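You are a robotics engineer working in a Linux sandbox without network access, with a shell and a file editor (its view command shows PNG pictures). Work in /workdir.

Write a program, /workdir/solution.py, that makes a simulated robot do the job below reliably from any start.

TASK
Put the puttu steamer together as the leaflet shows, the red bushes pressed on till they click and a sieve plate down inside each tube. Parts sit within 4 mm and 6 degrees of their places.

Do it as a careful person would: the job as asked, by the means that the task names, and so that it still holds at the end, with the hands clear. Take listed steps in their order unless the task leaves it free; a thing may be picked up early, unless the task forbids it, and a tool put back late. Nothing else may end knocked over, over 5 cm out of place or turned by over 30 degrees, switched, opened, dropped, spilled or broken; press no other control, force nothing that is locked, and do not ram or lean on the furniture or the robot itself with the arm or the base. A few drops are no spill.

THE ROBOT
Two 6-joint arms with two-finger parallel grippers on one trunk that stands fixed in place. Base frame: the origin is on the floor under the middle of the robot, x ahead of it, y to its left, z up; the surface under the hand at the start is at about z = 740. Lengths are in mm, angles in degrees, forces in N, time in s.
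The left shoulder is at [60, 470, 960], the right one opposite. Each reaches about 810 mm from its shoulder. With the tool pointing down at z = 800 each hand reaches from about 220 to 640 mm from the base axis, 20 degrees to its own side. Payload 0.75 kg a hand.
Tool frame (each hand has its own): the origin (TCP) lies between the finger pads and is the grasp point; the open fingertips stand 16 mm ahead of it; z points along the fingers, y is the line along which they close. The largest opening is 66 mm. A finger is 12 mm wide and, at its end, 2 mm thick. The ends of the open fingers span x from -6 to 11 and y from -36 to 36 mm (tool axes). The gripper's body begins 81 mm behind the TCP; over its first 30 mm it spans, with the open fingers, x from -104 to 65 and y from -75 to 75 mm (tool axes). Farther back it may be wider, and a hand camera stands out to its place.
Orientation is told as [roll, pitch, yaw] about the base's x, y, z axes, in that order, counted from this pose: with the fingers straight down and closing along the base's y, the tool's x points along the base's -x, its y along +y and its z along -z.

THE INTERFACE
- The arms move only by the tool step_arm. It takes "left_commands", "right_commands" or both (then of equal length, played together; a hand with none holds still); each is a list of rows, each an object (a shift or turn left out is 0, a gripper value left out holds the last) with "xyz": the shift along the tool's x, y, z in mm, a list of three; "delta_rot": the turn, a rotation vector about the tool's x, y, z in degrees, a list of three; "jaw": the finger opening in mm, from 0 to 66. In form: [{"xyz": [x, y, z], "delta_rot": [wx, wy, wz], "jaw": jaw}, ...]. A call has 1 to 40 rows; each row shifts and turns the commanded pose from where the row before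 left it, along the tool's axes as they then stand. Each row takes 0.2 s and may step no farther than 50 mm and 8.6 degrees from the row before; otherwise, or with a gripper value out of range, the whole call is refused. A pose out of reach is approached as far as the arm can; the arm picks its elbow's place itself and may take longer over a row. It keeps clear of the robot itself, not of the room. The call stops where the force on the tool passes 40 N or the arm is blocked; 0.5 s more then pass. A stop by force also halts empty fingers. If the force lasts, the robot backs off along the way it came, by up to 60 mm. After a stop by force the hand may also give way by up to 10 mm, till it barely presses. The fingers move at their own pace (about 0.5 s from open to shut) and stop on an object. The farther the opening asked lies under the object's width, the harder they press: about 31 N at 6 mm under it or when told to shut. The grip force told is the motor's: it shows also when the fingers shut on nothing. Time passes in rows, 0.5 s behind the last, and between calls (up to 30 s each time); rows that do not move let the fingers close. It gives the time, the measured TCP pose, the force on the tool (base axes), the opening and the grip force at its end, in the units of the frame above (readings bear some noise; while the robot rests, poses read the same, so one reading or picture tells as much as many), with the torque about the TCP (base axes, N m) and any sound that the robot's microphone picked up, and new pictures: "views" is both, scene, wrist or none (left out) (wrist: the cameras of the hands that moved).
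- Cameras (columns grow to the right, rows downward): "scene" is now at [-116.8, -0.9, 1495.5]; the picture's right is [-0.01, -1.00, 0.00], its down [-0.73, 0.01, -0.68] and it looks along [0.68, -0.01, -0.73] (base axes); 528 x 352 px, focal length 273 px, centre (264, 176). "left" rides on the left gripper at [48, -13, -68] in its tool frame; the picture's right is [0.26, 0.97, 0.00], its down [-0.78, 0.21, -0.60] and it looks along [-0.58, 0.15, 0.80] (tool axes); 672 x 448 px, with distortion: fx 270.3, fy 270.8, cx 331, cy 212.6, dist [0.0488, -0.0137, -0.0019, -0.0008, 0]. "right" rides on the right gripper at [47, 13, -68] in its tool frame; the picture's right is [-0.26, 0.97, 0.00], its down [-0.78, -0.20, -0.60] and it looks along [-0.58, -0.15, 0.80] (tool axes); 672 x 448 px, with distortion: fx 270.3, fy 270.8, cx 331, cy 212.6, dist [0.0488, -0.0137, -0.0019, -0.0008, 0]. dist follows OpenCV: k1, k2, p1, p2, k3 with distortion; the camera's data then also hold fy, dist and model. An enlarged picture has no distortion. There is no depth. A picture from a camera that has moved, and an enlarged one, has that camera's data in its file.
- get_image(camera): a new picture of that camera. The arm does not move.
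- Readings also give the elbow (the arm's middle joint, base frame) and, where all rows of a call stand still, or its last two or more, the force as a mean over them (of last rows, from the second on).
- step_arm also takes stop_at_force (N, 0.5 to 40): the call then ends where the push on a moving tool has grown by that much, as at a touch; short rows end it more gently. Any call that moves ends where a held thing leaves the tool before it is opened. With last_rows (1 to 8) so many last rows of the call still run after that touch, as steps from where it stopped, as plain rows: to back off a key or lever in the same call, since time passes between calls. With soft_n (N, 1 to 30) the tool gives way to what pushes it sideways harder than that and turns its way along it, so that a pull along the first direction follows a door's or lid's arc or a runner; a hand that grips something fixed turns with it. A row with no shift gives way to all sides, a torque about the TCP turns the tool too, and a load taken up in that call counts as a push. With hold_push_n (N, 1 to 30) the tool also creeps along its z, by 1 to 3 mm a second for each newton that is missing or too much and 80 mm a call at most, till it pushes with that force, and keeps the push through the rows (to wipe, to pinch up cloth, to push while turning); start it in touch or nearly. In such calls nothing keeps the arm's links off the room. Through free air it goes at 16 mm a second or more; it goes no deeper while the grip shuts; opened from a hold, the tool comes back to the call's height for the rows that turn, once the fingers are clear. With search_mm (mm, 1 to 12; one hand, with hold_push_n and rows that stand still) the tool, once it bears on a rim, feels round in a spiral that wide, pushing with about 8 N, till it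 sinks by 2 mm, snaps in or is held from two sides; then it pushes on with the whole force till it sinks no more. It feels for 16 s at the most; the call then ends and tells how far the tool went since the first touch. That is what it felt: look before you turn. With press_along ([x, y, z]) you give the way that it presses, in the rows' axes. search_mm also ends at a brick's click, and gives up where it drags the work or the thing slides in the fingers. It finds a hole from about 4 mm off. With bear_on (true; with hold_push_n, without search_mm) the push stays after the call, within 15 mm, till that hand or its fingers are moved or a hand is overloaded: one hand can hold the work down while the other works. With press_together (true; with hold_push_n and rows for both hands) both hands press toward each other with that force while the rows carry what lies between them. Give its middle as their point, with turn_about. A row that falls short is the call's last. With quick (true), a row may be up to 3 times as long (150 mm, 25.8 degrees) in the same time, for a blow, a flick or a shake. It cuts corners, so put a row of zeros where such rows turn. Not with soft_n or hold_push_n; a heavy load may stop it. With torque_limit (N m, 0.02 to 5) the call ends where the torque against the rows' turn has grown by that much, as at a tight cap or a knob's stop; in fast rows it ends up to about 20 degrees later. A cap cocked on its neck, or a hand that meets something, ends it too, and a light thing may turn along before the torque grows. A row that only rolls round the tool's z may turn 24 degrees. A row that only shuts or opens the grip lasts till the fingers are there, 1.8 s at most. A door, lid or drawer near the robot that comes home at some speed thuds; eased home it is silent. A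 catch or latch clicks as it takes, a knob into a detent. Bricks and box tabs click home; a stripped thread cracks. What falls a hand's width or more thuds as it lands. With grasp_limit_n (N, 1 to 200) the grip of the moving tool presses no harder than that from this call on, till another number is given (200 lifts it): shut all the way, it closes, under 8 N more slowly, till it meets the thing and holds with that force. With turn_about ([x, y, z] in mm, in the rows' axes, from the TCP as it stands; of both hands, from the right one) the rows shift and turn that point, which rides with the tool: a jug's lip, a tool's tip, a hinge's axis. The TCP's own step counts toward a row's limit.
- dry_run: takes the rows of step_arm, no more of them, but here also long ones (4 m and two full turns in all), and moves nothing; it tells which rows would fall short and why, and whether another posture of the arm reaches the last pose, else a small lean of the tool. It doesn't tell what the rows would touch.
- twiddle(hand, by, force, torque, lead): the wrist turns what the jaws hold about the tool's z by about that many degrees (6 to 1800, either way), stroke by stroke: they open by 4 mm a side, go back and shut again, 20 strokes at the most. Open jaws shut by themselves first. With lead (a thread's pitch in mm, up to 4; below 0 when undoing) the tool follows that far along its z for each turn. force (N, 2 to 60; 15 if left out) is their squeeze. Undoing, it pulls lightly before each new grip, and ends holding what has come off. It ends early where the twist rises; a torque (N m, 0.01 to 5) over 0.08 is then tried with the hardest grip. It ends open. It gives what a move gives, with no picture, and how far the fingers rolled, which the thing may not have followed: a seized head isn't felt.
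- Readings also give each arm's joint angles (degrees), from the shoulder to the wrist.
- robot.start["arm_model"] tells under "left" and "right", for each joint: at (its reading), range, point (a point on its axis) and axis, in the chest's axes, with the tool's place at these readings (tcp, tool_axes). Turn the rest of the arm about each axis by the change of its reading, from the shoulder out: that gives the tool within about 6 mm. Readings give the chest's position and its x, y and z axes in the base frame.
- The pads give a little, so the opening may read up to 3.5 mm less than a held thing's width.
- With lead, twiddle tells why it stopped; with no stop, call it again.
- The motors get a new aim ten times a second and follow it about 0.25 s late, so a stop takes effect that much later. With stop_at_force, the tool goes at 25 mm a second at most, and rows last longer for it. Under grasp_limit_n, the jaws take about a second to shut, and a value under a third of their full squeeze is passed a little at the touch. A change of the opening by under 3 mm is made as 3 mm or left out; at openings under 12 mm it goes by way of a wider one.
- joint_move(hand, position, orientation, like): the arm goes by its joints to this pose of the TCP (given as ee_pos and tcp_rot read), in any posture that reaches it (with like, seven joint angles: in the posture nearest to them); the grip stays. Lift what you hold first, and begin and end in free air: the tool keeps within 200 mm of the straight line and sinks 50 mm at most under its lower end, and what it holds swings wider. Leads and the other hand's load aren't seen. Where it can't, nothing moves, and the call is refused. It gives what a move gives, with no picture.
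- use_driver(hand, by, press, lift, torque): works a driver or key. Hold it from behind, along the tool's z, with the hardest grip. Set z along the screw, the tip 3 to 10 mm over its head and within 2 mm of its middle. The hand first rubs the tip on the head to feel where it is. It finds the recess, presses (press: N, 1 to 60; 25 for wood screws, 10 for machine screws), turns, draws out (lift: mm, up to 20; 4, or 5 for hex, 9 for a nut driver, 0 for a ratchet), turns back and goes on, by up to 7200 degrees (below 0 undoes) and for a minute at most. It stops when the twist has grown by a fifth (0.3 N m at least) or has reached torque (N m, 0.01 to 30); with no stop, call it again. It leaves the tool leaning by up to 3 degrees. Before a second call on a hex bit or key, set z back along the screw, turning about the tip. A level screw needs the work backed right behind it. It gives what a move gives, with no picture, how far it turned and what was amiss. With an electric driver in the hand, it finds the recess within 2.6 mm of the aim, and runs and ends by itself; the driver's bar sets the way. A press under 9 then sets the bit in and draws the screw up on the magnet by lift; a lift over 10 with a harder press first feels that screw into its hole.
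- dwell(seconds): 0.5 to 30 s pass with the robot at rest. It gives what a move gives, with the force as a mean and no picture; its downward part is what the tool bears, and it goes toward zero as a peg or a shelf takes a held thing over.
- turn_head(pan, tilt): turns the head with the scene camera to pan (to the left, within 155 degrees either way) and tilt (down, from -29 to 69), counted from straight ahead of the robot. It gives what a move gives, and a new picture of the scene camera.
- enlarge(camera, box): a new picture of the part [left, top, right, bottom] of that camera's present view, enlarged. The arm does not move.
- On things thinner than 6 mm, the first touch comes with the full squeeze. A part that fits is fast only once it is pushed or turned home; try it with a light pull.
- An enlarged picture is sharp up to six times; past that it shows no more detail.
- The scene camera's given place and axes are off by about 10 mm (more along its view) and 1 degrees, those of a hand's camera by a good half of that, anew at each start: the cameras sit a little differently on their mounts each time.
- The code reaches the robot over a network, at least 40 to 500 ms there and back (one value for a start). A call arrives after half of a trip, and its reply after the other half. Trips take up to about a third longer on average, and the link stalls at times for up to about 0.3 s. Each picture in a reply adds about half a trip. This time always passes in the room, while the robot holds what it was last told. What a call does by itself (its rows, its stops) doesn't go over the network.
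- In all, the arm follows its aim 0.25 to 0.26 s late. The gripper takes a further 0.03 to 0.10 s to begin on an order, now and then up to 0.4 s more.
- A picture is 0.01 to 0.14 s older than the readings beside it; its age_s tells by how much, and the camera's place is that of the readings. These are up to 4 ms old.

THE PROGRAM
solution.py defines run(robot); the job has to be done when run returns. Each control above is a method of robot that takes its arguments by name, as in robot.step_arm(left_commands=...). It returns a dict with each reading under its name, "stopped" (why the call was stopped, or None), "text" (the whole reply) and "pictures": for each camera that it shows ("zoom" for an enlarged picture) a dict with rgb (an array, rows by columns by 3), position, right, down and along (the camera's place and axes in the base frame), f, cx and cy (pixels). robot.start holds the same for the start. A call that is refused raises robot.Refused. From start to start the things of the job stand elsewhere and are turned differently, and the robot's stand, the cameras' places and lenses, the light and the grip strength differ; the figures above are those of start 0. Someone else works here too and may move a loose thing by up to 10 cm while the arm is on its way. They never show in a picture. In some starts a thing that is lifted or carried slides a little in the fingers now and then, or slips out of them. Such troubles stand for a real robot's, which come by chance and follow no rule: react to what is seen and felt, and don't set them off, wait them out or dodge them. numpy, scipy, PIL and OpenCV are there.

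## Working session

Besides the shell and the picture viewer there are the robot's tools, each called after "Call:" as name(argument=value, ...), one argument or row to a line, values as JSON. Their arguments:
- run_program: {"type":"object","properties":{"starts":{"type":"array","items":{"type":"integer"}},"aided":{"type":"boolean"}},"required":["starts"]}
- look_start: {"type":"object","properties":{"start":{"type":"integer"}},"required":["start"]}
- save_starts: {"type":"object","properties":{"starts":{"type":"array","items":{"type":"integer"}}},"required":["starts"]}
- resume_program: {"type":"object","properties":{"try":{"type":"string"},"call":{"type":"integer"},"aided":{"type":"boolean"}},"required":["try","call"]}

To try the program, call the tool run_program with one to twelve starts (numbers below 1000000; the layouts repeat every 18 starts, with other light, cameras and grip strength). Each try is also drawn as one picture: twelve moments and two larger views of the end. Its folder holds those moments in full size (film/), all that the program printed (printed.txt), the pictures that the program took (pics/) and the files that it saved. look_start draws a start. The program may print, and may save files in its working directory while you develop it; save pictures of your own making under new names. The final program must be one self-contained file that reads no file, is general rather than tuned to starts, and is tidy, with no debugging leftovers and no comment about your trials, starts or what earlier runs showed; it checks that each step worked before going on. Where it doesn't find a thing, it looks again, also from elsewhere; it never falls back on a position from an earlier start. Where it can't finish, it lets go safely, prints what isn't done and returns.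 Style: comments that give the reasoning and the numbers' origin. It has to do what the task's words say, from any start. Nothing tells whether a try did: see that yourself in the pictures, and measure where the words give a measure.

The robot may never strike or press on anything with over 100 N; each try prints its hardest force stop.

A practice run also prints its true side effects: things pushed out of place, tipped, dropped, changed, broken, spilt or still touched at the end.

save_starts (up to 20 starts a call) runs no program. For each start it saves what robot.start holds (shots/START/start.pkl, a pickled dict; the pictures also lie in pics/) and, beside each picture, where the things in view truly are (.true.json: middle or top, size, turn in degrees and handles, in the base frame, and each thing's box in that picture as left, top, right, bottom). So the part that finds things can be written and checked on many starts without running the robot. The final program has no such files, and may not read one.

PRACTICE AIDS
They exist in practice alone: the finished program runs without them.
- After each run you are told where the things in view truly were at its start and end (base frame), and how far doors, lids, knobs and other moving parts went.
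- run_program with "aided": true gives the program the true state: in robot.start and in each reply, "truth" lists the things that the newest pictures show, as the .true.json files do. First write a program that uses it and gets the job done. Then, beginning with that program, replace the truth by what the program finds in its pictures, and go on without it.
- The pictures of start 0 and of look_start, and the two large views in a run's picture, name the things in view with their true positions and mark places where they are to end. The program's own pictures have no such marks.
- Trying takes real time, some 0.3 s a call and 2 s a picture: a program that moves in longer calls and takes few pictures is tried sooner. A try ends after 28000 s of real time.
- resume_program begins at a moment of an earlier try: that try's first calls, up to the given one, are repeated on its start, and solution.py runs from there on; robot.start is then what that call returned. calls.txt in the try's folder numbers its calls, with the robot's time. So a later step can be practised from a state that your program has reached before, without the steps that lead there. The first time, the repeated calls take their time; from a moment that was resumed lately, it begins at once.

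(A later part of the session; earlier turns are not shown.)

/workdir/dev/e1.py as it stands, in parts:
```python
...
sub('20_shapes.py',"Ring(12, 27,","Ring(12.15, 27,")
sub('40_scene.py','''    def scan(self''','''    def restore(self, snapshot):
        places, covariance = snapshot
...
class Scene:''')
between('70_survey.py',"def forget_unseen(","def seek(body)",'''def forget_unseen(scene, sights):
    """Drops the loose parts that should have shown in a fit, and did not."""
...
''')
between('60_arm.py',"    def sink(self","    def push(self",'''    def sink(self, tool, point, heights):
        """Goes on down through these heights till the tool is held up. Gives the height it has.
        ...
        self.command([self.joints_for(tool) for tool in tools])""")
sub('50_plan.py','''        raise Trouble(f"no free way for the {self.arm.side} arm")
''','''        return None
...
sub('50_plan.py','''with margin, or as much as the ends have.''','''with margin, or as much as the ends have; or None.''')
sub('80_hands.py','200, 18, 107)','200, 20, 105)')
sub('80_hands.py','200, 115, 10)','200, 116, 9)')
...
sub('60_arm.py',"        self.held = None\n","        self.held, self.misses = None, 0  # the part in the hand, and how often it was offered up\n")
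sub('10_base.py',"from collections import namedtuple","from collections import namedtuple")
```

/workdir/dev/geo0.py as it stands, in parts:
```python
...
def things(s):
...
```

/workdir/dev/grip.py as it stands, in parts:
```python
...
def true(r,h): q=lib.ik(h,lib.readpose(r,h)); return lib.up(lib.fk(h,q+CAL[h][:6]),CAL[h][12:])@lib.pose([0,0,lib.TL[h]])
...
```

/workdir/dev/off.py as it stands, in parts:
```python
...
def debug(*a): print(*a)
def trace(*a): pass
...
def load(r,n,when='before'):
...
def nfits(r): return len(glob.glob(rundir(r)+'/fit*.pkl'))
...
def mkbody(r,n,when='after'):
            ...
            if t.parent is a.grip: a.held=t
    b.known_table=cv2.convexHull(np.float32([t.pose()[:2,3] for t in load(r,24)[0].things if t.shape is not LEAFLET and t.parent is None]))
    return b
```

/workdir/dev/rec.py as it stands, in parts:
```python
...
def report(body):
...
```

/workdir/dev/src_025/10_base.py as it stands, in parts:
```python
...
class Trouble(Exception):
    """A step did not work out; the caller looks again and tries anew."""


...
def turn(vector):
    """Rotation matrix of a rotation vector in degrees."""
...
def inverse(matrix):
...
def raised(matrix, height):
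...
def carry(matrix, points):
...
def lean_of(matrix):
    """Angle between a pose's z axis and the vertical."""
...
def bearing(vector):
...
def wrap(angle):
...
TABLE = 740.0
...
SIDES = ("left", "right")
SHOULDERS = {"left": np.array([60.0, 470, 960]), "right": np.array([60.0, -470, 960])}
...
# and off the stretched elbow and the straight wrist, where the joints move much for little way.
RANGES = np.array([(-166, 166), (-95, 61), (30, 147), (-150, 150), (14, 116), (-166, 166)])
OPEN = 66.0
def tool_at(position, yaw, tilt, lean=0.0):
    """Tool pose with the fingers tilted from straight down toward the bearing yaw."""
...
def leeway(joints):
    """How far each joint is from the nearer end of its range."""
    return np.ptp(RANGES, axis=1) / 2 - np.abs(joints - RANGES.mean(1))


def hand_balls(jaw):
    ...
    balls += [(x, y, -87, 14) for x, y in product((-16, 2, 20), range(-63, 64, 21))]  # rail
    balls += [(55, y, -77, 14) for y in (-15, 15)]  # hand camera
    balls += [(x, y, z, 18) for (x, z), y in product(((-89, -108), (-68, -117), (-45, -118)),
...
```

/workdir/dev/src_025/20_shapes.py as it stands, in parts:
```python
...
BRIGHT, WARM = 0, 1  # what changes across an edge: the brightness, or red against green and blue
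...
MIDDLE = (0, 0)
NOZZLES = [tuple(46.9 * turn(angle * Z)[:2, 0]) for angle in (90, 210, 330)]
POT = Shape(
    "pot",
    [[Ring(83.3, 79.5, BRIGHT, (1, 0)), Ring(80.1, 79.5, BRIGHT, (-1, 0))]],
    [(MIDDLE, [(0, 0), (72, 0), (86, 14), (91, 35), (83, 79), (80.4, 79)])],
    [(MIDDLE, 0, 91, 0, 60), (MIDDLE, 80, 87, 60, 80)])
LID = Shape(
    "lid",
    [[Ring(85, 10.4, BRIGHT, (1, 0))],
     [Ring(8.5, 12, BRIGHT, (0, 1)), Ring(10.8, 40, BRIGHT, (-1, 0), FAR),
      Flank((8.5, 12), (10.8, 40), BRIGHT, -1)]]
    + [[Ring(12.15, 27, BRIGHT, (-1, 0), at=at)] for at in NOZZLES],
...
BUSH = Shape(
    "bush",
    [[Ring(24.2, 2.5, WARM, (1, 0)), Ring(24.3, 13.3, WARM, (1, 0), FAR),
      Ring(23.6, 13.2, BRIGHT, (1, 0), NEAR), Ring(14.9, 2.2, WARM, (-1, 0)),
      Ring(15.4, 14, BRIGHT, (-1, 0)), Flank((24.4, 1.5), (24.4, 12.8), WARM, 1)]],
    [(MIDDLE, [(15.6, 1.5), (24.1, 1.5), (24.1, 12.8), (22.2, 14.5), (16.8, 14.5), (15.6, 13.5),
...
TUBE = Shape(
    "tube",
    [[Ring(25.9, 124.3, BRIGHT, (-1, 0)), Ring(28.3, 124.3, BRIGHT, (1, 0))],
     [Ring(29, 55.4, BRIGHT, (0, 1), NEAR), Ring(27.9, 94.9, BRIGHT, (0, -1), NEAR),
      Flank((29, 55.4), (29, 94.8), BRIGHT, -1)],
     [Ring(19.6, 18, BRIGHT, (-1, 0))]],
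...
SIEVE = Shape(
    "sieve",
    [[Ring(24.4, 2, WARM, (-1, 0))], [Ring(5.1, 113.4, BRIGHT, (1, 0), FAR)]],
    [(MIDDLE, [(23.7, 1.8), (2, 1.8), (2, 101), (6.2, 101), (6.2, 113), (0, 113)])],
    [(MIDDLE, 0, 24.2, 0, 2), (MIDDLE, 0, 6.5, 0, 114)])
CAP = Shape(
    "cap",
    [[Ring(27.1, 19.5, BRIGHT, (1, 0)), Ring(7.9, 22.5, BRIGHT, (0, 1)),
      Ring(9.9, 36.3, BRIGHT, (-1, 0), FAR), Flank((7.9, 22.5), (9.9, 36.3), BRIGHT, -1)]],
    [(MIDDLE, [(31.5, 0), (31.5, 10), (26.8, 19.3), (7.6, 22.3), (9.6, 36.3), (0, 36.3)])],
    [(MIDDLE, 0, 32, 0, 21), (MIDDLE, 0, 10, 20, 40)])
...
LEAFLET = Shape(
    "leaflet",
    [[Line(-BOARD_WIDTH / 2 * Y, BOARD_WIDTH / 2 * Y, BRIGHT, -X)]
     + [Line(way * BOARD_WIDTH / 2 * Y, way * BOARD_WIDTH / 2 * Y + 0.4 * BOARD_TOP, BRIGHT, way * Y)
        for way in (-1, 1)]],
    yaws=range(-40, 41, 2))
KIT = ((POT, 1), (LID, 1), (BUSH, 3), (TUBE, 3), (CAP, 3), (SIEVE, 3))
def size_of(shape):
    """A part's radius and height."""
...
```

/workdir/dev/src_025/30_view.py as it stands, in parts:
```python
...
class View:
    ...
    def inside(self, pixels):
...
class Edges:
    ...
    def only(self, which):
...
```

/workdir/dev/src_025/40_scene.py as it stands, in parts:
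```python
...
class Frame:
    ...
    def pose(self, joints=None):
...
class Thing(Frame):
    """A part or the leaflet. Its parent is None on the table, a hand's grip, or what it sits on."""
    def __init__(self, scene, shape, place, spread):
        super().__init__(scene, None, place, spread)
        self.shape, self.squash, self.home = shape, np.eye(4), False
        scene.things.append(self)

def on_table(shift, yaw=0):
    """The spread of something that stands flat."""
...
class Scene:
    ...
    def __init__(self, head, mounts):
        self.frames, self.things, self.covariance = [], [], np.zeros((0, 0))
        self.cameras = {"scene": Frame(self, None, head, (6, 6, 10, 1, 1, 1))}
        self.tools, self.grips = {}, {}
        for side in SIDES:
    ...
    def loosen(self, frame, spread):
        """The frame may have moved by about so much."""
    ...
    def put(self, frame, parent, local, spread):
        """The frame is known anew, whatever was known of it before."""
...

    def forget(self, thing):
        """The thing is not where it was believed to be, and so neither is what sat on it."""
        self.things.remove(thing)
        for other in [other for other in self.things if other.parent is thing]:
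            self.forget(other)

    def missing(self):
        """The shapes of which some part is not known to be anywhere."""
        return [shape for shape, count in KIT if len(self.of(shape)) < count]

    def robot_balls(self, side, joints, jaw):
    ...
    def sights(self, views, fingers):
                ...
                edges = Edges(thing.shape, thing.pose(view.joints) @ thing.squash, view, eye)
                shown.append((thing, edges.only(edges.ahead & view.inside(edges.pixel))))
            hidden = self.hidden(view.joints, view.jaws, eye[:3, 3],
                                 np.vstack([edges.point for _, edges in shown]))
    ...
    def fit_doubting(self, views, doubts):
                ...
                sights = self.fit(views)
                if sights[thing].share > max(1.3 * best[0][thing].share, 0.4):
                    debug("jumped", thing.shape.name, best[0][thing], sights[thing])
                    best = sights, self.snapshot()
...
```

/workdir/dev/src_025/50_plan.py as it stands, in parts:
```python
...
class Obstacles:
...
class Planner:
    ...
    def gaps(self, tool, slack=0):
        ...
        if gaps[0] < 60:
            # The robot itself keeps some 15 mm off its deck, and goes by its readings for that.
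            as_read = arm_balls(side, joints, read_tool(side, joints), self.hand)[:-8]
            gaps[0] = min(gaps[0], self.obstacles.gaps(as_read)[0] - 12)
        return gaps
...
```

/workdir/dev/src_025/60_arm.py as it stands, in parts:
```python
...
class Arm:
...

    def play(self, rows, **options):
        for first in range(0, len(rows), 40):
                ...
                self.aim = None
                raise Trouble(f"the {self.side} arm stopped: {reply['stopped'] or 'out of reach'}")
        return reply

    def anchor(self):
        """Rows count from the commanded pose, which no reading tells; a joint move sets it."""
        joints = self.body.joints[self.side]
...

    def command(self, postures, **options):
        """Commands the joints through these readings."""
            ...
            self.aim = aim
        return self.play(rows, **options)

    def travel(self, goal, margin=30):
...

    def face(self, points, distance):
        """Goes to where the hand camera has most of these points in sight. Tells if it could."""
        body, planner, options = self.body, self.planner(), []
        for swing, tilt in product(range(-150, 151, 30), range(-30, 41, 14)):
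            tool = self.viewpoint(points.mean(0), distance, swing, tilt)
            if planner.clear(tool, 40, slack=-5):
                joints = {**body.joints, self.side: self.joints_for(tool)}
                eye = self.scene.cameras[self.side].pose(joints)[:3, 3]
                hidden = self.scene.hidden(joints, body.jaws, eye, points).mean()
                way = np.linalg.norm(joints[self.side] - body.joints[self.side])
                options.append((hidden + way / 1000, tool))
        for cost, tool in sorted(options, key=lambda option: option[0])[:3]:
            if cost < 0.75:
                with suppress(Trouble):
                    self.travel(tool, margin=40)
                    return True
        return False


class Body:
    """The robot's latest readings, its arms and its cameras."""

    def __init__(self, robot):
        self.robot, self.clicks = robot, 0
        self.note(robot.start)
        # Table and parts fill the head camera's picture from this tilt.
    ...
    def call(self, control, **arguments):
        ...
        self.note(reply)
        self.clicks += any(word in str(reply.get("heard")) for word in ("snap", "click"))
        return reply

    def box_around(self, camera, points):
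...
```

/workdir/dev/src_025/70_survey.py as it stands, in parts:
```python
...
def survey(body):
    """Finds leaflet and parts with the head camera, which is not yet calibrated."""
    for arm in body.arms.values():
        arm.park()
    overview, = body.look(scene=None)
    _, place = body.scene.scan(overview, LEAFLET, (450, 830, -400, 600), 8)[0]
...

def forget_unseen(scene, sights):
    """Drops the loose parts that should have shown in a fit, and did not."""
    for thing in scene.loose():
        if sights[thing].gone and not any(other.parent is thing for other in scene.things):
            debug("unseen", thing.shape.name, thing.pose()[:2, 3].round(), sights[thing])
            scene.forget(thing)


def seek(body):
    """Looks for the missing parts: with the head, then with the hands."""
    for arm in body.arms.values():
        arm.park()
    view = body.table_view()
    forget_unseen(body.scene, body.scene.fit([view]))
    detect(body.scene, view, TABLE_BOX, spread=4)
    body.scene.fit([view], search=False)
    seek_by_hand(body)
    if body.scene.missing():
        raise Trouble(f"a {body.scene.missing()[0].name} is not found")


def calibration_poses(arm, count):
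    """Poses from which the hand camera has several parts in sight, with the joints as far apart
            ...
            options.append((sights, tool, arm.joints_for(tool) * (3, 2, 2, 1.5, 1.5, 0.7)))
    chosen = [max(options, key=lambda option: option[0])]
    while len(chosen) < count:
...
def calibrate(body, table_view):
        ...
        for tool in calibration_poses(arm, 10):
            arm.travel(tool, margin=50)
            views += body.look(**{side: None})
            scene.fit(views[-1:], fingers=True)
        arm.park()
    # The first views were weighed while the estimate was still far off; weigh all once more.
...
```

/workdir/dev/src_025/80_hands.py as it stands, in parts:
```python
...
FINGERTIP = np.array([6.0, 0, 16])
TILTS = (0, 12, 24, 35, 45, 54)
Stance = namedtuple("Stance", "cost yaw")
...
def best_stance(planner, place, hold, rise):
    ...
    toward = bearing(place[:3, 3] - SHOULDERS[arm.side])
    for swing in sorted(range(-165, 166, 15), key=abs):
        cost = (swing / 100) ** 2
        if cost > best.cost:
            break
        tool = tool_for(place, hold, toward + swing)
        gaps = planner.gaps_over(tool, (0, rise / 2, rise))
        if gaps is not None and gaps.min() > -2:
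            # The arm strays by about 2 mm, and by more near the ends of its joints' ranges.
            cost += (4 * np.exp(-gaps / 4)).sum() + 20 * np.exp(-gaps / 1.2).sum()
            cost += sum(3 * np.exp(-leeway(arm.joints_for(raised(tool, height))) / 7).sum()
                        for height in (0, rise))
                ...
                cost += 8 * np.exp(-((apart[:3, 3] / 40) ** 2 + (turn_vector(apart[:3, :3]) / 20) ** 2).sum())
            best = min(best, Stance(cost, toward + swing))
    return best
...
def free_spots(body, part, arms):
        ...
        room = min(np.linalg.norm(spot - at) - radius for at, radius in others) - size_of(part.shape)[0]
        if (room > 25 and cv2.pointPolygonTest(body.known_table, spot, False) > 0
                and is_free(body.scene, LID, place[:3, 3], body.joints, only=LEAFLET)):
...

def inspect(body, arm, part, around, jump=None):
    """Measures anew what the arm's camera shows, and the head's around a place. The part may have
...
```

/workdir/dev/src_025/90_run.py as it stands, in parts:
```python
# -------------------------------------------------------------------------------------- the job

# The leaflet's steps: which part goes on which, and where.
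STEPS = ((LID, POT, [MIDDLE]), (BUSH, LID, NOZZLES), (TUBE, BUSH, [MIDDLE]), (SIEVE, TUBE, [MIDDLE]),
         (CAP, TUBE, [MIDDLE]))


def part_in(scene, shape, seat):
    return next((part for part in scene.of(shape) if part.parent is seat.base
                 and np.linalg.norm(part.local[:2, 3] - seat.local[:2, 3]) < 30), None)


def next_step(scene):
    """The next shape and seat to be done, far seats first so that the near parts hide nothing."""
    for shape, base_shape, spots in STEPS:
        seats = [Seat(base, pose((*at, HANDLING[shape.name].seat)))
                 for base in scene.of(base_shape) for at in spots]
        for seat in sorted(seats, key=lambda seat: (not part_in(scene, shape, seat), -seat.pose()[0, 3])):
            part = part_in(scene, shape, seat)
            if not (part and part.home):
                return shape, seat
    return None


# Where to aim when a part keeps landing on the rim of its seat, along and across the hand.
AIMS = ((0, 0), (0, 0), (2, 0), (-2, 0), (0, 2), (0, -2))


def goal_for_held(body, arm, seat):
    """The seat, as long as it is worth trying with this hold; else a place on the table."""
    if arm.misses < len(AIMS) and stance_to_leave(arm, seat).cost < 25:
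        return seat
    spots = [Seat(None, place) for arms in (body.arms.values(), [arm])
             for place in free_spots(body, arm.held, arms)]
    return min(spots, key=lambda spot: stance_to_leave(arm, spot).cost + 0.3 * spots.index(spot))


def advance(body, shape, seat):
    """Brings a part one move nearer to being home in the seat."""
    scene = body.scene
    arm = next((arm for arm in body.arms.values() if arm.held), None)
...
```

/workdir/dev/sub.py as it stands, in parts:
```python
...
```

```bash
cd /workdir/dev; python3 - <<'E'
from sub import *
sub('10_base.py','balls += [(55, y, -77, 14) for y in (-15, 15)]  # hand camera','balls += [(53, y, -81, 14) for y in (-15, 15)]  # hand camera')
sub('40_scene.py','''        self.shape, self.squash, self.home = shape, np.eye(4), False
''','''        self.shape, self.squash = shape, np.eye(4)
        self.seat, self.clicked, self.home = None, False, False
''')
sub('40_scene.py','''    def forget(self, thing):
        """The thing is not where it was believed to be, and so neither is what sat on it."""
        self.things.remove(thing)
        for other in [other for other in self.things if other.parent is thing]:
            self.forget(other)

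    def missing(self):
        """The shapes of which some part is not known to be anywhere."""
        return [shape for shape, count in KIT if len(self.of(shape)) < count]
''','''    def seated(self):
        return [thing for thing in self.things if isinstance(thing.parent, Thing)]

    def on(self, thing):
        return [other for other in self.things if other.parent is thing]

    def forget(self, thing):
        """The thing is not where it was believed to be, and so neither is what sat on it."""
        self.things.remove(thing)
        for other in self.on(thing):
            self.forget(other)

    def missing(self):
        """The shapes of which some part is not known to be anywhere."""
        return [shape for shape, count in self.wanted if len(self.of(shape)) < count]
''')
sub('40_scene.py','''        self.frames, self.things, self.covariance = [], [], np.zeros((0, 0))
''','''        self.frames, self.things, self.covariance = [], [], np.zeros((0, 0))
        self.wanted, self.known_table = KIT, None
''')
sub('40_scene.py','''                shown.append((thing, edges.only(edges.ahead & view.inside(edges.pixel))))
''','''                if thing.shape is SIEVE and isinstance(thing.parent, Thing):
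                    edges = edges.only(edges.cue == BRIGHT)  # its plate shows only against the table
                shown.append((thing, edges.only(edges.ahead & view.inside(edges.pixel))))
''')
sub('40_scene.py','''                if sights[thing].share > max(1.3 * best[0][thing].share, 0.4):
''','''                if sights[thing].share > 0.4 and sights[thing].found > 1.3 * best[0][thing].found + 5:
''')
sub('50_plan.py','''            # The robot itself keeps some 15 mm off its deck, and goes by its readings for that.''','''            # The robot itself keeps up to 10 mm off its deck, and goes by its readings for that.''')
sub('50_plan.py','self.obstacles.gaps(as_read)[0] - 12)','self.obstacles.gaps(as_read)[0] - 10)')
# --- arm
sub('60_arm.py','''    def play(self, rows, **options):''','''    def grips(self, part):
        return abs(self.body.jaws[self.side] - HANDLING[part.shape.name].width) < 3.5

    def play(self, rows, **options):''')
sub('60_arm.py','''{reply['stopped'] or 'out of reach'}")
        return reply
''','''{reply['stopped'] or 'out of reach'}")
            if self.held and not self.grips(self.held):
                self.aim = None
                raise Trouble(f"the {self.held.shape.name} slipped out of the fingers")
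''')
sub('60_arm.py','''        return self.play(rows, **options)
''','''        self.play(rows)
''')
sub('60_arm.py','def command(self, postures, **options):','def command(self, postures):')
between('60_arm.py','    def face(self, points, distance):','class Body:','''    def face(self, points, distance):
        """Goes to where the hand camera has most of these points in sight, and the arm hides few
        of them from the head. Tells if it could."""
        body, planner, options = self.body, self.planner(), []
        for swing, tilt in product(range(-150, 151, 30), range(-30, 41, 14)):
            tool = self.viewpoint(points.mean(0), distance, swing, tilt)
            if planner.clear(tool, 40, slack=-5):
                joints = {**body.joints, self.side: self.joints_for(tool)}
                from_hand, from_head = (
                    self.scene.hidden(joints, body.jaws, self.scene.cameras[camera].pose(joints)[:3, 3],
                                      points).mean() for camera in (self.side, "scene"))
                way = np.linalg.norm(joints[self.side] - body.joints[self.side])
                if from_hand < 0.75:
                    options.append((from_hand + from_head / 2 + way / 1000, tool))
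        for _, tool in sorted(options, key=lambda option: option[0])[:3]:
            with suppress(Trouble):
                self.travel(tool, margin=40)
                return True
        return False


''')
sub('60_arm.py','''        self.robot, self.clicks = robot, 0
''','''        self.robot, self.handled = robot, None  # the part that a click would come from
''')
sub('60_arm.py','''        self.clicks += any(word in str(reply.get("heard")) for word in ("snap", "click"))
        return reply
''','''        if self.handled and any(word in str(reply.get("heard")) for word in ("snap", "click")):
            self.handled.clicked = True
        return reply

    def park(self):
        for arm in self.arms.values():
            arm.park()
''')
# --- survey
sub('70_survey.py','''    for arm in body.arms.values():
        arm.park()
    overview''','''    body.park()
    overview''')
between('70_survey.py','def forget_unseen','def calibration_poses','''def forget_unseen(scene, sights):
    """Drops the parts that should have shown in a fit and did not, unless they bear others."""
    for part in scene.loose() + scene.seated():
        if sights[part].gone and not scene.on(part):
            debug("unseen", part.shape.name, part.pose()[:2, 3].round(), sights[part])
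            scene.forget(part)


def follow_pot(scene, view, lid):
    """The pot may have been moved with all that is on it: seeks it by the rim of its lid."""
    x, y, z = lid.pose()[:3, 3]
    share, place = scene.scan(view, LID._replace(patches=LID.patches[:1]),
                              (x - 120, x + 120, y - 120, y + 120), 4, yaws=[0], height=z)[0]
    debug("pot moved", share, place[:3, 3] - (x, y, z))
    if share > 0.6 * SURE:  # tubes may hide a third of it
        moved = pose(place[:3, 3] - (x, y, z)) @ lid.parent.local
        scene.put(lid.parent, None, moved, on_table(4, yaw=10))


''')
sub('70_survey.py','''    chosen = [max(options''','''    if not options:
        raise Trouble(f"the {arm.side} hand's camera has too few parts in reach")
    chosen = [max(options''')
sub('70_survey.py','''            arm.travel(tool, margin=50)
            views += body.look(**{side: None})
            scene.fit(views[-1:], fingers=True)
''','''            with suppress(Trouble):  # the other poses will do
                arm.travel(tool, margin=50)
                views += body.look(**{side: None})
                scene.fit(views[-1:], fingers=True)
''')
# --- hands
sub('80_hands.py','TILTS = (0, 12, 24, 35, 45, 54)','TILTS = range(0, 73, 9)')
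sub('80_hands.py','gaps.min() > -2:','gaps.min() > -5:')
sub('80_hands.py','''            cost += (4 * np.exp(-gaps / 4)).sum() + 20 * np.exp(-gaps / 1.2).sum()
''','''            cost += (4 * np.exp(-gaps / 4) + 20 * np.exp(-gaps / 1.2)).sum()
''')
sub('80_hands.py','cv2.pointPolygonTest(body.known_table','cv2.pointPolygonTest(body.scene.known_table')
between('80_hands.py','def inspect(',None,'''def room_around(place):
    return place[:3, 3] + np.array(list(product((-70, 70), (-90, 90), (-10, 150))))


def points_on(part):
    return carry(part.pose(), outline_balls(part.shape)[:, :3])


def inspect(body, arm, part, around, jump=None):
    """Measures anew what the arm's camera shows, and the head's around a place. The part may have
    slid in the hand, or else moved by jump. Gives the Sight of each thing."""
    scene = body.scene
    scene.loosen(scene.tools[arm.side], (0.4, 0.4, 0.4, 0.1, 0.1, 0.1))  # beyond the arm's model
    doubts = [(part, jump, part)] if jump else []
    if part is arm.held:
        scene.loosen(arm.grip, (0.8, 0.3, 0.8, 0.3, 0.8, 0.6))
        doubts = [(arm.grip, (6, 0.5, 6, 2, 8, 3), part)]
        if part.shape is BUSH:  # the pads give by 2 mm; the rest is the rubber's squash
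            part.squash[1, 1] = min(1, (body.jaws[arm.side] + 2) / (2 * size_of(BUSH)[0]))
    # The pot slides easily, and all the rest with it.
    doubts += [(pot, on_table(8, yaw=4), lid) for pot in scene.of(POT) for lid in scene.on(pot)]
    sights = scene.fit_doubting(body.look(**{arm.side: None, "scene": room_around(around)}), doubts)
    trace("inspect", body, part, sights)
    return sights


def take(body, arm, part, tilt):
    scene, handling = body.scene, HANDLING[part.shape.name]
    hold, pad = planned_hold(part.shape, tilt), pad_of(part.shape)
    yaw = best_stance(arm.planner(handling.opening, without=[part]), part.pose(), hold, 65).yaw
    arm.set_jaw(OPEN)
    entry = size_of(part.shape)[1] - handling.height + 16 - handling.pad  # fingertips at its top
    hover_over(arm, tool_for(part.pose(), hold, yaw), entry + 35)
    scene.loosen(part, on_table(2, yaw=2 * (part.shape is LID)))
    sight = inspect(body, arm, part, part.pose(), jump=on_table(10, yaw=10 * (part.shape is LID)))[part]
    if sight.due < 40 and arm.face(points_on(part), 230):
        sight = inspect(body, arm, part, part.pose())[part]
        hover_over(arm, tool_for(part.pose(), hold, yaw), entry + 35)
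    if sight.share < 0.45:
        scene.forget(part)
        raise Trouble(f"the {part.shape.name} is not where it was")
    tool = tool_for(part.pose(), hold, yaw)
    arm.set_jaw(handling.opening)
    height = arm.close_in(tool, pad, entry + 3, within=1.5)
    if arm.sink(tool, pad, np.linspace(height, 0, int(height / 3) + 2)[1:]) > 3.5:
        raise Trouble(f"the fingers met something over the {part.shape.name}")
    arm.set_jaw(0, grasp_limit_n=handling.force)
    debug("width", body.jaws[arm.side], "off", carry(inverse(arm.tool()), carry(tool, pad)) - pad)
    if not arm.grips(part):
        raise Trouble(f"the fingers missed the {part.shape.name}")
    # The closing fingers bring the part to their middle. All but the lid are round, and are told
    # with their y along the fingers' from now on.
    held = inverse(arm.tool() @ pose(pad)) @ part.pose()
    held[1, 3] -= carry(held, handling.height * Z)[1]
    if part.shape is not LID:
        held = held @ pose(rotation=turn((bearing(held[1]) - 90) * Z))
    scene.put(arm.grip, scene.tools[arm.side], pose(pad), (1, 0.7, 1, 0.5, 0.7, 0.7))
    scene.put(part, arm.grip, held, (0, 0, 0, 0, 0, 3 * (part.shape is LID)))
    arm.held, arm.misses, part.clicked = part, 0, False
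    arm.rise(45)
    inspect(body, arm, part, part.pose(body.joints))


def stance_to_leave(arm, seat):
    handling = HANDLING[arm.held.shape.name]
    return best_stance(arm.planner(handling.opening, loaded=False), seat.pose(), arm.in_hand(),
                       45 + (handling.entry if seat.base else 4))


def leave(body, arm, seat, aside=(0, 0)):
    """Sets the held part down in its seat, aiming aside by so much along and across the hand."""
    part = body.handled = arm.held
    handling, name = HANDLING[part.shape.name], part.shape.name
    entry = handling.entry if seat.base else 4
    yaw = stance_to_leave(arm, seat).yaw
    if yaw is None:
        raise Trouble(f"the {arm.side} arm cannot set the {name} down as it holds it")
    hover_over(arm, tool_for(seat.pose(), arm.in_hand(), yaw), entry + 35)
    sights = inspect(body, arm, part, raised(seat.pose(), entry / 2))
    if seat.base and sights[seat.base].gone:
        raise Lost(f"the {seat.base.shape.name} is not where it was")
    tool = pose(turn(yaw * Z) @ (*aside, 0)) @ tool_for(seat.pose(), arm.in_hand(), yaw)
    foot = arm.in_hand()[:3, 3]
    height = arm.close_in(tool, foot, entry + 4, within=0.7 if seat.base else 2)
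    # Short steps where it meets the rim and the seat, longer ones between. A bush stops early.
    heights = np.r_[np.arange(height - 2.5, max(entry - 8, 0), -2.5), np.arange(entry - 12, 6, -6),
                    np.arange(np.clip(entry - 9, 0, 6), -5 + 4 * (part.shape is BUSH), -2.5)]
    height = arm.sink(tool, foot, heights)
    debug("rests at", round(height, 1))
    if height > np.clip(entry - 4, 4, 12):  # once past the rim, a part finds its way
        raise Trouble(f"the {name} stays {height:.0f} mm over its place")
    arm.held, part.squash = None, np.eye(4)
    put_in(body.scene, part, seat, part.pose(body.joints))
    arm.set_jaw(handling.opening)
    arm.rise(50)
    check_seated(body, arm, part)


def put_in(scene, part, seat, like):
    """Takes it that the part sits in the seat, turned about its axis as in the pose like."""
    spin = bearing((inverse(seat.pose()) @ like)[:, 0])
    spread = (1, 1, 0.5, 0.2, 0.2, 2 * (part.shape is LID)) if seat.base else on_table(2)
    scene.put(part, seat.base, seat.local @ pose(rotation=turn(spin * Z)), spread)
    part.seat = seat


ASKEW = (4, 4, 8, 6, 6, 0)  # the spread of a part that has caught on the rim of its seat


def sits_right(part):
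    """Whether a part is within the task's 4 mm and 6 degrees of its seat, less the measuring error.
    A bush that is yet to be pressed need only be on its nozzle."""
    off = inverse(part.seat.local) @ part.local
    debug("sits", part.shape.name, off[:3, 3], round(lean_of(off), 1))
    if part.shape is BUSH and not part.clicked:
        return np.hypot(*off[:2, 3]) < 3.5 and off[2, 3] < 9 and lean_of(off) < 12
    return np.linalg.norm(off[:3, 3]) < 3.5 and lean_of(off) < 4.5


def check_seated(body, arm, part):
    """Raises Trouble unless the pictures show the part in its seat. What seems amiss from where
    the hand is, is looked at once more from elsewhere."""
    scene, seat = body.scene, part.seat
    for again in (False, True):
        put_in(scene, part, seat, part.pose())
        if again:
            arm.face(points_on(part), 230)
        sight = inspect(body, arm, part, seat.pose(), jump=ASKEW if seat.base else on_table(8))[part]
        if not sight.gone and (not seat.base or sits_right(part)):
            return
    if sight.gone:
        scene.forget(part)
        raise Trouble(f"the {part.shape.name} is not where it was left")
    scene.put(part, None, part.pose(), (1, 1, 1, 2, 2, 0))
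    raise Trouble(f"the {part.shape.name} does not sit right")


def press(body, bush):
    """Presses a bush home with a fingertip on either side of the nozzle, till it clicks."""
    seat, opening, top = bush.seat, 39, size_of(BUSH)[1]
    stances = [(best_stance(arm.planner(opening, without=[bush]), seat.pose(), hold, 40), tilt, arm, hold)
               for arm in body.arms.values() for tilt in TILTS
               for hold in [hold_at(FINGERTIP, top, tilt)]]
    (_, yaw), _, arm, hold = min(stances, key=lambda one: one[0].cost + (one[1] / 30) ** 2
                                 + np.linalg.norm(one[2].tool()[:2, 3] - seat.pose()[:2, 3]) / 300)
    if yaw is None:
        raise Trouble("neither arm can press the bush")
    body.handled = bush
    body.arms[other_side(arm.side)].park()
    hover_over(arm, tool_for(seat.pose(), hold, yaw), 35)
    if inspect(body, arm, bush, seat.pose())[bush].gone:
        raise Lost("the bush is not where it was")
    tool = tool_for(seat.pose(), hold, yaw)
    arm.set_jaw(opening)
    height = arm.close_in(tool, FINGERTIP, 9, within=1)
    arm.sink(tool, FINGERTIP, np.arange(height - 2.5, -3, -2.5))
    touch = body.joints[arm.side]
    for force in range(12, 37, 4):  # push fits take up to 30 N, and the robot stops at 40
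        if not bush.clicked:
            arm.push(touch, FINGERTIP, force)
            debug("pressed", force, _R.last[arm.side + "_wrist_force"])
    arm.command([touch])
    arm.rise(50)
    body.scene.loosen(seat.base.parent, on_table(1, yaw=0.5))
    check_seated(body, arm, bush)
    if not bush.clicked:
        raise Trouble("the bush did not click")


''')
sub('10_base.py','''the caller looks again and tries anew."""
''','''the caller draws back and tries anew."""


class Lost(Trouble):
    """What a step was to build on is not to be seen; the whole table needs a new look."""
''')
open('src/90_run.py','w').write('''# -------------------------------------------------------------------------------------- the job

# The leaflet's steps: which part goes on which, and where.
STEPS = ((LID, POT, [MIDDLE]), (BUSH, LID, NOZZLES), (TUBE, BUSH, [MIDDLE]), (SIEVE, TUBE, [MIDDLE]),
         (CAP, TUBE, [MIDDLE]))
# Where to aim when a part keeps landing on the rim of its seat, along and across the hand.
AIMS = ((0, 0), (0, 0), (2, 0), (-2, 0), (0, 2), (0, -2))
PATIENCE = 12  # moves and troubles per part: all the aims, a new grip, and some to spare


def part_in(scene, shape, seat):
    return next((part for part in scene.on(seat.base) if part.shape is shape
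                 and np.allclose(part.seat.local, seat.local)), None)


def next_step(scene):
    """The next shape and seat to be done, far seats first so that the near parts hide nothing."""
    for shape, base_shape, spots in STEPS:
        seats = [Seat(base, pose((*at, HANDLING[shape.name].seat)))
                 for base in scene.of(base_shape) for at in spots]
        for seat in sorted(seats, key=lambda seat: (not part_in(scene, shape, seat), -seat.pose()[0, 3])):
            part = part_in(scene, shape, seat)
            if not (part and part.home):
                return shape, seat
    return None


def seek_in_seat(body, shape, seat):
    """A part that slipped out over its seat may have landed in it."""
    scene, (x, y, z) = body.scene, seat.pose()[:3, 3]
    views = body.look(scene=room_around(seat.pose()))
    for _, place in scene.scan(views[0], shape, (x - 3, x + 3, y - 3, y + 3), 0.5, height=z)[:1]:
        part = Thing(scene, shape, place, on_table(0))
        put_in(scene, part, seat, place)
        before = scene.snapshot()
        sight = scene.fit_doubting(views, [(part, ASKEW, part)])[part]
        debug("in seat?", shape.name, sight)
        if sight.share < 0.5:
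            scene.restore(before)
            scene.forget(part)


def seek(body):
    """Looks the table over with the head, and seeks what is missing then also with the hands."""
    scene = body.scene
    body.park()
    view = body.table_view()
    sights = scene.fit([view])
    for lid in scene.of(LID):
        if lid in scene.seated() and sights[lid].gone:
            follow_pot(scene, view, lid)
            sights = scene.fit([view])
    forget_unseen(scene, sights)
    detect(scene, view, TABLE_BOX, spread=4)
    scene.fit([view], search=False)
    step = next_step(scene)
    if step and step[0] in scene.missing() and not part_in(scene, *step):
        seek_in_seat(body, *step)
    seek_by_hand(body)
    if scene.missing():
        raise Trouble(f"a {scene.missing()[0].name} is not found")


def spot_for_held(body, arm):
    """The best place on the table for what the arm holds."""
    spots = [Seat(None, place) for arms in (body.arms.values(), [arm])
             for place in free_spots(body, arm.held, arms)]
    if not spots:
        raise Trouble("there is no room on the table")
    return spots[np.argmin([stance_to_leave(arm, spot).cost + 0.3 * rank
                            for rank, spot in enumerate(spots)])]


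def advance(body, shape, seat):
    """Brings a part one move nearer to being home in the seat."""
    scene = body.scene
    arm = next((arm for arm in body.arms.values() if arm.held), None)
    part = arm.held if arm else part_in(scene, shape, seat)
    if arm:  # an earlier try at leaving it failed
        arm.misses += 1
        if part.shape is shape and arm.misses < len(AIMS) and stance_to_leave(arm, seat).cost < 25:
            leave(body, arm, seat, AIMS[arm.misses])
        else:
            leave(body, arm, spot_for_held(body, arm))
    elif not part:
        body.park()
        parts = [part for part in scene.loose() if part.shape is shape]
        astray = [part for part in parts if part.pose()[2, 3] > TABLE + 30]  # askew on the seat
        part, arm, tilt, goal = choose_route(body, astray or parts, seat)
        take(body, arm, part, tilt)
        leave(body, arm, goal)
    elif shape is BUSH and not part.clicked:
        press(body, part)
    else:  # it is in its seat, but was not checked there or has come into doubt
        body.park()
        check_seated(body, body.arms["left" if seat.pose()[1, 3] > 0 else "right"], part)
    part.home = part in scene.seated() and (part.clicked or part.shape is not BUSH)
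    for arm in body.arms.values():
        arm.trying = None


def review(body):
    """Looks the steamer over with the hands away. What seems off is to be checked once more."""
    scene, parts = body.scene, body.scene.seated()
    body.park()
    views = body.look(scene=np.vstack([room_around(part.pose()) for part in parts]))
    sights = scene.fit_doubting(views, [(part, ASKEW, part) for part in parts])
    debug("review", [(part.shape.name, round(sights[part].share, 2), int(sights[part].due)) for part in parts])
    for part in parts:
        part.home = not sights[part].gone and sits_right(part)


def recover(body, trouble):
    """Finds out what the hands still hold after a trouble, and draws them up."""
    print(trouble)
    debug("TROUBLE", trouble)
    with suppress(Trouble):
        body.call(body.robot.dwell, seconds=1)  # emptied fingers need the time to shut
        for arm in body.arms.values():
            if arm.held and not arm.grips(arm.held):
                body.scene.forget(arm.held)
                arm.held = None
            tool, arm.trying = arm.trying, None
            if tool is not None:
                arm.failed.append(tool)
                if not arm.held:
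                    arm.set_jaw(min(body.jaws[arm.side] + 15, OPEN))
                if np.linalg.norm(arm.tool()[:2, 3] - tool[:2, 3]) < 30:
                    arm.rise(40)


def assemble(body):
    """Works through the steps till all parts are home, or one of them has used up the patience."""
    scene, lost, most_home, idle = body.scene, False, 0, 0
    while idle < PATIENCE:
        try:
            if lost or scene.missing():
                seek(body)
                lost = False
            if scene.known_table is None:
                scene.known_table = cv2.convexHull(
                    np.float32([part.pose()[:2, 3] for part in scene.loose()]))
            if not next_step(scene):
                review(body)
            step = next_step(scene)
            if not step:
                return
            advance(body, *step)
        except Trouble as trouble:
            lost = lost or isinstance(trouble, Lost)
            recover(body, trouble)
        home = sum(part.home for part in scene.seated())
        idle, most_home = (0, home) if home > most_home else (idle + 1, most_home)


def withdraw(body):
    """Puts down what is still held, and takes the hands away."""
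    body.scene.wanted = ()  # a missing part must not keep the hands off the table now
    for arm, _ in product(body.arms.values(), range(3)):
        try:
            if arm.held:
                leave(body, arm, spot_for_held(body, arm))
            arm.park()
        except Trouble as trouble:
            recover(body, trouble)


def run(robot):
    body = Body(robot)
    try:
        calibrate(body, survey(body))
        seek_by_hand(body)
        assemble(body)
    except Trouble as trouble:
        recover(body, trouble)
    withdraw(body)
    home = [part.shape.name for part in body.scene.seated() if part.home]
    undone = [f"{shape.name} ({count - home.count(shape.name)} of {count})" for shape, count in KIT
              if shape is not POT and home.count(shape.name) < count]
    print("not in place: " + ", ".join(undone) if undone else "the steamer is put together")
    report(body)


''')
E
sed -i 's/b.known_table=/s.known_table=/' off.py; cat brief.py; python3 x/r7.py | head -20
```

```text
import sys,re,glob
import numpy as np
for r in sys.argv[1:]:
  for d in sorted(glob.glob(f'/workdir/runs/*{r}*')):
    print('==',d.split('/')[-1]); out=''
    for l in open(d+'/debug.txt'):
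        m=re.match(r'\[(\d+)\] (.*)',l)
        if not m: continue
        n,t=m.groups()
        if t.startswith('route'):
            w=re.sub(r'[\[\]]',' ',t).split(); out+=f"\n{n} {w[1]}({w[2][:-1]},{w[3][:-1]}) c{w[4]} {w[5][0]}{w[6]}{'>T' if w[-1]=='740.' else ''}"
        elif t.startswith('fit'):
            e=re.search(r'err\[([^\]]*)\] true tilt (\d+).*lean ([\d.]+)',t); s=re.search(r'\*\w+:([\d.]+)/(\d+)',t)
            if e: v=np.array(e[1].split(),float); out+=f" |{t.split()[0][3:]} {np.hypot(*v[:2]):.1f} {e[2]}/{float(e[3]):.0f} {s[1][1:] if s and s[1][0]=='0' else '1' if s else '-'}"
        elif t.startswith('pressed'): out+=' P'+t.split()[1]
        elif t.startswith('rests'): out+=' R'+t.split()[-1]
        elif t.startswith('TROUBLE'): out+=' !!'+t[8:70]
        elif 'heard' in t: out+=' '+t[10:30].upper()
        elif t.startswith(('unseen','jumped')) or t.startswith('detect') and int(n)>100 or 'Traceback' in t: out+=' ['+re.sub(r'Sight|np.float64|due=|found=|(?<=\.\d)\d+|[()]','',t)[:60]+']'
    print(out.strip())
left
[ -5.   18.  170.   11.7  -5.    3.9  -3.2  30. ] [  69.   49.   72.   15.   67. -126.]
[  -5.3   18.  -180.    13.4   -1.3   10.7   -5.3   30. ] [  68.   48.   76.   17.   63. -118.]
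[  -6.    12.  -180.    15.3   -6.     6.4    4.6   30. ] [  70.   46.   78.   12.   58. -114.]
[ -7.1 -18.    0.   13.   -5.6   5.8  -7.1  17. ] [67. 48. 75. 17. 63. 61.]
[ -7.1 -18.  -10.   11.2  -5.9   2.9  -7.1  17. ] [68. 50. 72. 15. 67. 54.]
[ -7.6 -12.    0.   15.1  -7.6   3.    5.4  17. ] [70. 46. 78. 11. 58. 66.]
[ -7.8  24.  160.    6.4  -7.8   1.4  -1.9  30. ] [  68.   55.   63.   16.   77. -135.]
[  -7.9   18.  -170.    15.1   -7.9    3.9   -3.5   30. ] [  68.   46.   79.   19.   58. -110.]
[ -9.3  24.  170.    8.7  -0.5   8.2  -9.3  30. ] [  67.   52.   68.   19.   72. -128.]
[ -9.4  30.  160.    2.3  -3.8   5.3  -9.4  17. ] [  66.   59.   57.   19.   84. -136.]
[ -9.7  12.  170.   14.2  -9.7  -0.4   5.9  30. ] [  71.   47.   76.   10.   61. -122.]
[ -10.5   24.  -170.    13.3   -3.3    8.2  -10.5   30. ] [  65.   48.   77.   24.   62. -115.]
right
[  -0.4   12.  -180.    16.1   -0.4    6.4    4.6   30. ] [-68.  45.  80. -17.  60. 117.]
[  -1.9   12.  -170.    15.    -1.9   -0.4    6.4   30. ] [-68.  46.  77. -16.  63. 126.]
[ -2.  -12.    0.   15.7  -2.    3.    5.4  17. ] [-67.  45.  79. -17.  60. -62.]
[ -2.5  24.  160.   16.3  -2.5   1.4  -1.9  30. ] [-62.  45.  83. -32.  58. 112.]
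[ -3.2  18.  170.   15.8  -1.7   3.9  -3.2  30. ] [-65.  45.  80. -24.  60. 114.]
[  -3.5   18.  -170.    12.4    2.6    3.9   -3.5   30. ] [-66.  49.  73. -20.  68. 130.]
```

```bash
cd /workdir/dev; python3 - <<'E'
from sub import *
sub('80_hands.py','TILTS = range(0, 73, 9)','TILTS = (0, 6, 12, 18, 25, 34, 43, 52, 61, 70)')
sub('80_hands.py','''    for swing in sorted(range(-165, 166, 15), key=abs):
        cost = (swing / 100) ** 2
        if cost > best.cost:
            break
        tool = tool_for(place, hold, toward + swing)
''','''    for yaw in sorted(range(0, 360, 15), key=lambda yaw: abs(wrap(yaw - toward))):
        cost = (wrap(yaw - toward) / 100) ** 2
        if cost > best.cost:
            break
        tool = tool_for(place, hold, yaw)
''')
sub('80_hands.py','Stance(cost, toward + swing)','Stance(cost, yaw)')
sub('80_hands.py','''            best = min(best, Stance(cost, yaw))
''','''            if cost < best.cost:
                best = Stance(cost, yaw)
''')
E
cat > x/r5.py <<'E'
import sys; sys.path.insert(0,'/workdir/dev')
from off import *
import time
def prep(r):
    b=mkbody(r,nfits(r)); s=b.scene
    for h in SIDES: b.joints[h]=b.arms[h].joints_for(tool_at((250,0.96*SHOULDERS[h][1],1130),0,0))
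    for t in s.seated():
        t.home=True; h=HANDLING[t.shape.name].seat
        at=min(NOZZLES,key=lambda n:np.linalg.norm(t.local[:2,3]-n)) if t.shape is BUSH else (0,0)
        t.seat=Seat(t.parent,pose((*at,h)))
    return b,s
if __name__=='__main__':
  for r in ('025_start5','025_start7'):
    b,s=prep(r); shape,seat=next_step(s); parts=[p for p in s.loose() if p.shape is shape]
    t=time.time()
    for a in b.arms.values(): print(a.side,stance_costs(a,parts[0],parts[0].pose(),15).round(1),stance_costs(a,parts[0],seat.pose(),15).round(1))
    choose_route(b,parts,seat); print(time.time()-t)
E
python3 x/r5.py
```

```text
left [inf inf inf inf inf inf inf inf inf inf] [3.7 0.6 0.2 0.1 0.3 0.7 1.2 1.8 2.5 3.3]
right [inf inf inf inf inf inf inf inf inf inf] [ inf  inf  inf  inf  inf  inf  inf 50.6  5.5  5.4]
route tube [701. -82.] inf left 0 [462.  93. 823.]Traceback (most recent call last):
  File "/workdir/dev/x/r5.py", line 17, in <module>
    choose_route(b,parts,seat); print(time.time()-t)
    ~~~~~~~~~~~~^^^^^^^^^^^^^^
  File "<string>", line 1378, in choose_route
off.Trouble: neither arm can bring a tube to its place
```

```bash
cd /workdir/dev; cat > x/r5b.py <<'E'
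from r5 import *
b,s=prep('025_start5'); part=[p for p in s.loose() if p.shape is TUBE][0]
print([ (t.shape.name,t.pose()[:3,3].round().tolist()) for t in s.things if t.parent is None], bearing(s.of(LEAFLET)[0].pose()[:,0]))
arm=b.arms['right']; pl=arm.planner(66,without=[part])
for tilt in (43,52,61,70,80,90):
  for yaw in (0,15,30,45,60):
    tool=tool_for(part.pose(),planned_hold(TUBE,tilt),yaw)
    g=pl.gaps(tool,slack=180); print(tilt,yaw,arm.joints_for(tool).round(),arm.joints_for(raised(tool,65)).round(),g.min().round(),g.argmin())
E
python3 x/r5b.py
```

```text
[('leaflet', [760.0, 242.0, 741.0]), ('sieve', [535.0, -337.0, 740.0]), ('sieve', [477.0, -127.0, 740.0]), ('sieve', [568.0, -95.0, 740.0]), ('cap', [357.0, -92.0, 740.0]), ('cap', [445.0, -255.0, 740.0]), ('cap', [492.0, -460.0, 740.0]), ('tube', [701.0, -82.0, 740.0]), ('pot', [495.0, 62.0, 739.0])] -13.98189645942821
43 0 [-38. 113. -66.  17.  96. -25.] [-38. 107. -66.  19. 102. -24.] -1.0 1
43 15 [-35. 111. -62.   8.  91. -13.] [-35. 105. -62.   9.  96. -13.] 7.0 1
43 30 [-32. 110. -60.   1.  88.  -3.] [-32. 104. -60.   1.  94.  -3.] 13.0 1
43 45 [-28. 109. -58.  -7.  88.   8.] [-28. 103. -58.  -8.  94.   8.] 16.0 1
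43 60 [-25. 110. -58. -17.  92.  21.] [-25. 104. -58. -18.  97.  20.] 16.0 1
52 0 [-39. 115. -65.  19.  86. -23.] [-39. 109. -65.  21.  91. -22.] -9.0 1
52 15 [-36.  72.  21.  26.  41. -36.] [-36.  78.  -2.  19.  57. -26.] 15.0 16
52 30 [-32.  67.  33.   3.  30.  -6.] [-32.  63.  26.   2.  39.  -5.] 27.0 16
52 45 [-28.  70.  26. -24.  37.  29.] [-28.  69.  15. -19.  48.  22.] 30.0 16
52 60 [-24. 111. -57. -19.  81.  20.] [-24. 105. -57. -20.  87.  19.] 9.0 1
61 0 [-40. 106. -42.  30.  66. -34.] [-40. 111. -65.  22.  80. -21.] 14.0 16
61 15 [-36.  65.  40.  53.  25. -63.] [-36.  60.  38.  42.  30. -51.] 14.0 16
61 30 [-32.  62.  47.  10.  11. -13.] [-32.  57.  45.   6.  19.  -8.] 23.0 16
61 45 [-27.  64.  43. -50.  21.  55.] [-27.  59.  41. -38.  27.  42.] 17.0 16
61 60 [-23.  75.  20. -52.  43.  61.] [-23.  73.  12. -44.  50.  51.] 33.0 16
70 0 [-41.  76.  24.  72.  42. -85.] [-41.  69.  25.  66.  44. -77.] 13.0 16
70 15 [ -37.   65.   48.   93.   22. -103.] [-37.  58.  48.  77.  23. -85.] 15.0 16
70 30 [ -32.   62.   54.  159.    7. -162.] [-32.  55.  54.  73.   4. -76.] 13.0 16
70 45 [-27.  63.  50. -99.  18. 104.] [-27.  57.  50. -79.  18.  83.] 7.0 16
70 60 [-23.  71.  34. -77.  37.  87.] [-23.  65.  34. -69.  39.  77.] 28.0 16
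80 0 [ -42.   77.   28.   93.   43. -104.] [-42.  69.  33.  89.  43. -99.] -8.0 16
80 15 [ -37.   67.   50.  124.   29. -134.] [ -37.   59.   53.  115.   27. -123.] -6.0 16
80 30 [ -32.   64.   57.  172.   22. -175.] [ -32.   56.   59.  169.   17. -172.] 11.0 16
80 45 [ -27.   65.   53. -136.   27.  140.] [ -27.   57.   56. -126.   23.  130.] 3.0 16
80 60 [ -22.   72.   38. -101.   39.  110.] [-22.  64.  42. -95.  38. 102.] 26.0 16
90 0 [-38. 134. -87. 179. 182.   2.] [-38. 130. -87. 198. 175.  22.] -79.0 1
90 15 [-41. 134. -86. 149. 157. -21.] [-41. 130. -86. 158. 152. -12.] -79.0 1
90 30 [-43. 134. -85. 128. 139. -37.] [-43. 129. -85. 132. 136. -31.] -78.0 1
90 45 [-45. 133. -83. 112. 123. -46.] [-45. 128. -83. 115. 121. -41.] -76.0 1
90 60 [-47. 132. -81. 100. 107. -52.] [-47. 127. -80. 101. 106. -47.] -74.0 1
```

```bash
cd /workdir/dev; python3 - <<'E'
from sub import *
sub('10_base.py','(-95, 61)','(-95, 66)')
sub('10_base.py','''    """How far each joint is from the nearer end of its range."""
    return np.ptp(RANGES, axis=1) / 2 - np.abs(joints - RANGES.mean(1))
''','''    """How far each joint is from the nearer end of its range. The shoulder's degrees count
    threefold: far parts need it so near its stop that it has little to spare."""
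    return (np.ptp(RANGES, axis=1) / 2 - np.abs(joints - RANGES.mean(1))) * (1, 3, 1, 1, 1, 1)
''')
E
python3 x/r5.py; cat > x/env.py <<'E'
from r5 import *
b,s=prep('025_start5'); arm=b.arms['right']
for t in list(s.things): s.things.remove(t)
s.wanted=()
for shape in (TUBE,SIEVE,CAP,BUSH,LID):
    part=Thing(s,shape,pose(),np.zeros(6)); out=[]
    for d in range(600,830,15):
        c=stance_costs(arm,part,pose(SHOULDERS['right']*(1,1,0)+turn(25*Z)@(d,0,740)),15)
        if c.min()<np.inf: out.append(f"{d}:{c.min():.0f}@{TILTS[c.argmin()]}")
    print(shape.name,' '.join(out)); s.things.remove(part)
import json
for st in range(18):
    T={}
    for f in glob.glob(f'/workdir/shots/{st}/pics/*.true.json')+glob.glob(f'/workdir/shots/{st+18}/pics/*.true.json'):
        d=json.load(open(f))
        for t in (d if isinstance(d,list) else d.get('things',d)):
            if TN.get(t['name']) not in(None,'leaflet','pot'):
                r=min(np.hypot(t['centre'][0]-60,t['centre'][1]-y) for y in(470,-470)); T[TN[t['name']]]=max(T.get(TN[t['name']],0),int(r))
    print(st,{k:v for k,v in T.items() if v>600})
E
python3 x/env.py
```

```text
left [inf inf inf inf inf inf inf inf inf inf] [3.2 0.4 0.1 0.1 0.2 0.7 1.2 1.8 2.5 3.3]
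right [inf inf inf inf inf inf inf inf 6.3 7.1] [ inf  inf  inf  inf  inf  inf  inf 49.9  3.9  4. ]
route tube [701. -82.] 10.2 right 61 [462.  93. 823.]
1.4578838348388672
left [inf inf inf inf inf inf inf inf inf inf] [ 2.1  2.4  2.7  3.2  3.7  4.3  4.7  5.1  5.9 12.4]
right [  inf   inf  46.1 804.7   inf   inf   inf   inf   inf   inf] [ 6.8  3.6  3.3  3.5  3.9  4.4  4.8  5.1  5.5 12.2]
route bush [197.  -3.] 49.4 right 12 [322.  45. 823.]
5.93794322013855
tube 600:0@18 615:0@25 630:0@25 645:1@34 660:1@34 675:1@34 690:1@43 705:2@43 720:3@52 735:4@52 750:7@61
sieve 600:0@18 615:0@25 630:0@25 645:1@34 660:1@34 675:1@34 690:1@43 705:2@43 720:3@52 735:3@52 750:6@61 765:12@70
cap 600:0@18 615:0@18 630:0@25 645:1@25 660:1@34 675:1@34 690:2@43 705:3@43 720:6@52
bush 600:3@12 615:3@18 630:4@25 645:4@25 660:4@34 675:5@34 690:6@43 705:8@43
lid 600:0@18 615:0@18 630:0@25 645:1@25 660:1@34 675:1@34 690:2@43 705:4@43 720:7@52
0 {'sieve': 652}
1 {'tube': 718, 'sieve': 692}
2 {'tube': 623, 'sieve': 640}
3 {'tube': 739}
4 {'tube': 660, 'bush': 662}
5 {'tube': 752, 'sieve': 635}
6 {'sieve': 622}
7 {'sieve': 664}
8 {'tube': 623, 'sieve': 698}
9 {'tube': 718, 'sieve': 644, 'cap': 683}
10 {'sieve': 656, 'cap': 739}
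11 {'tube': 625, 'sieve': 632}
12 {'tube': 650}
13 {'sieve': 632}
14 {'tube': 700, 'sieve': 615}
15 {}
16 {'sieve': 662}
17 {'tube': 601, 'sieve': 649}
```

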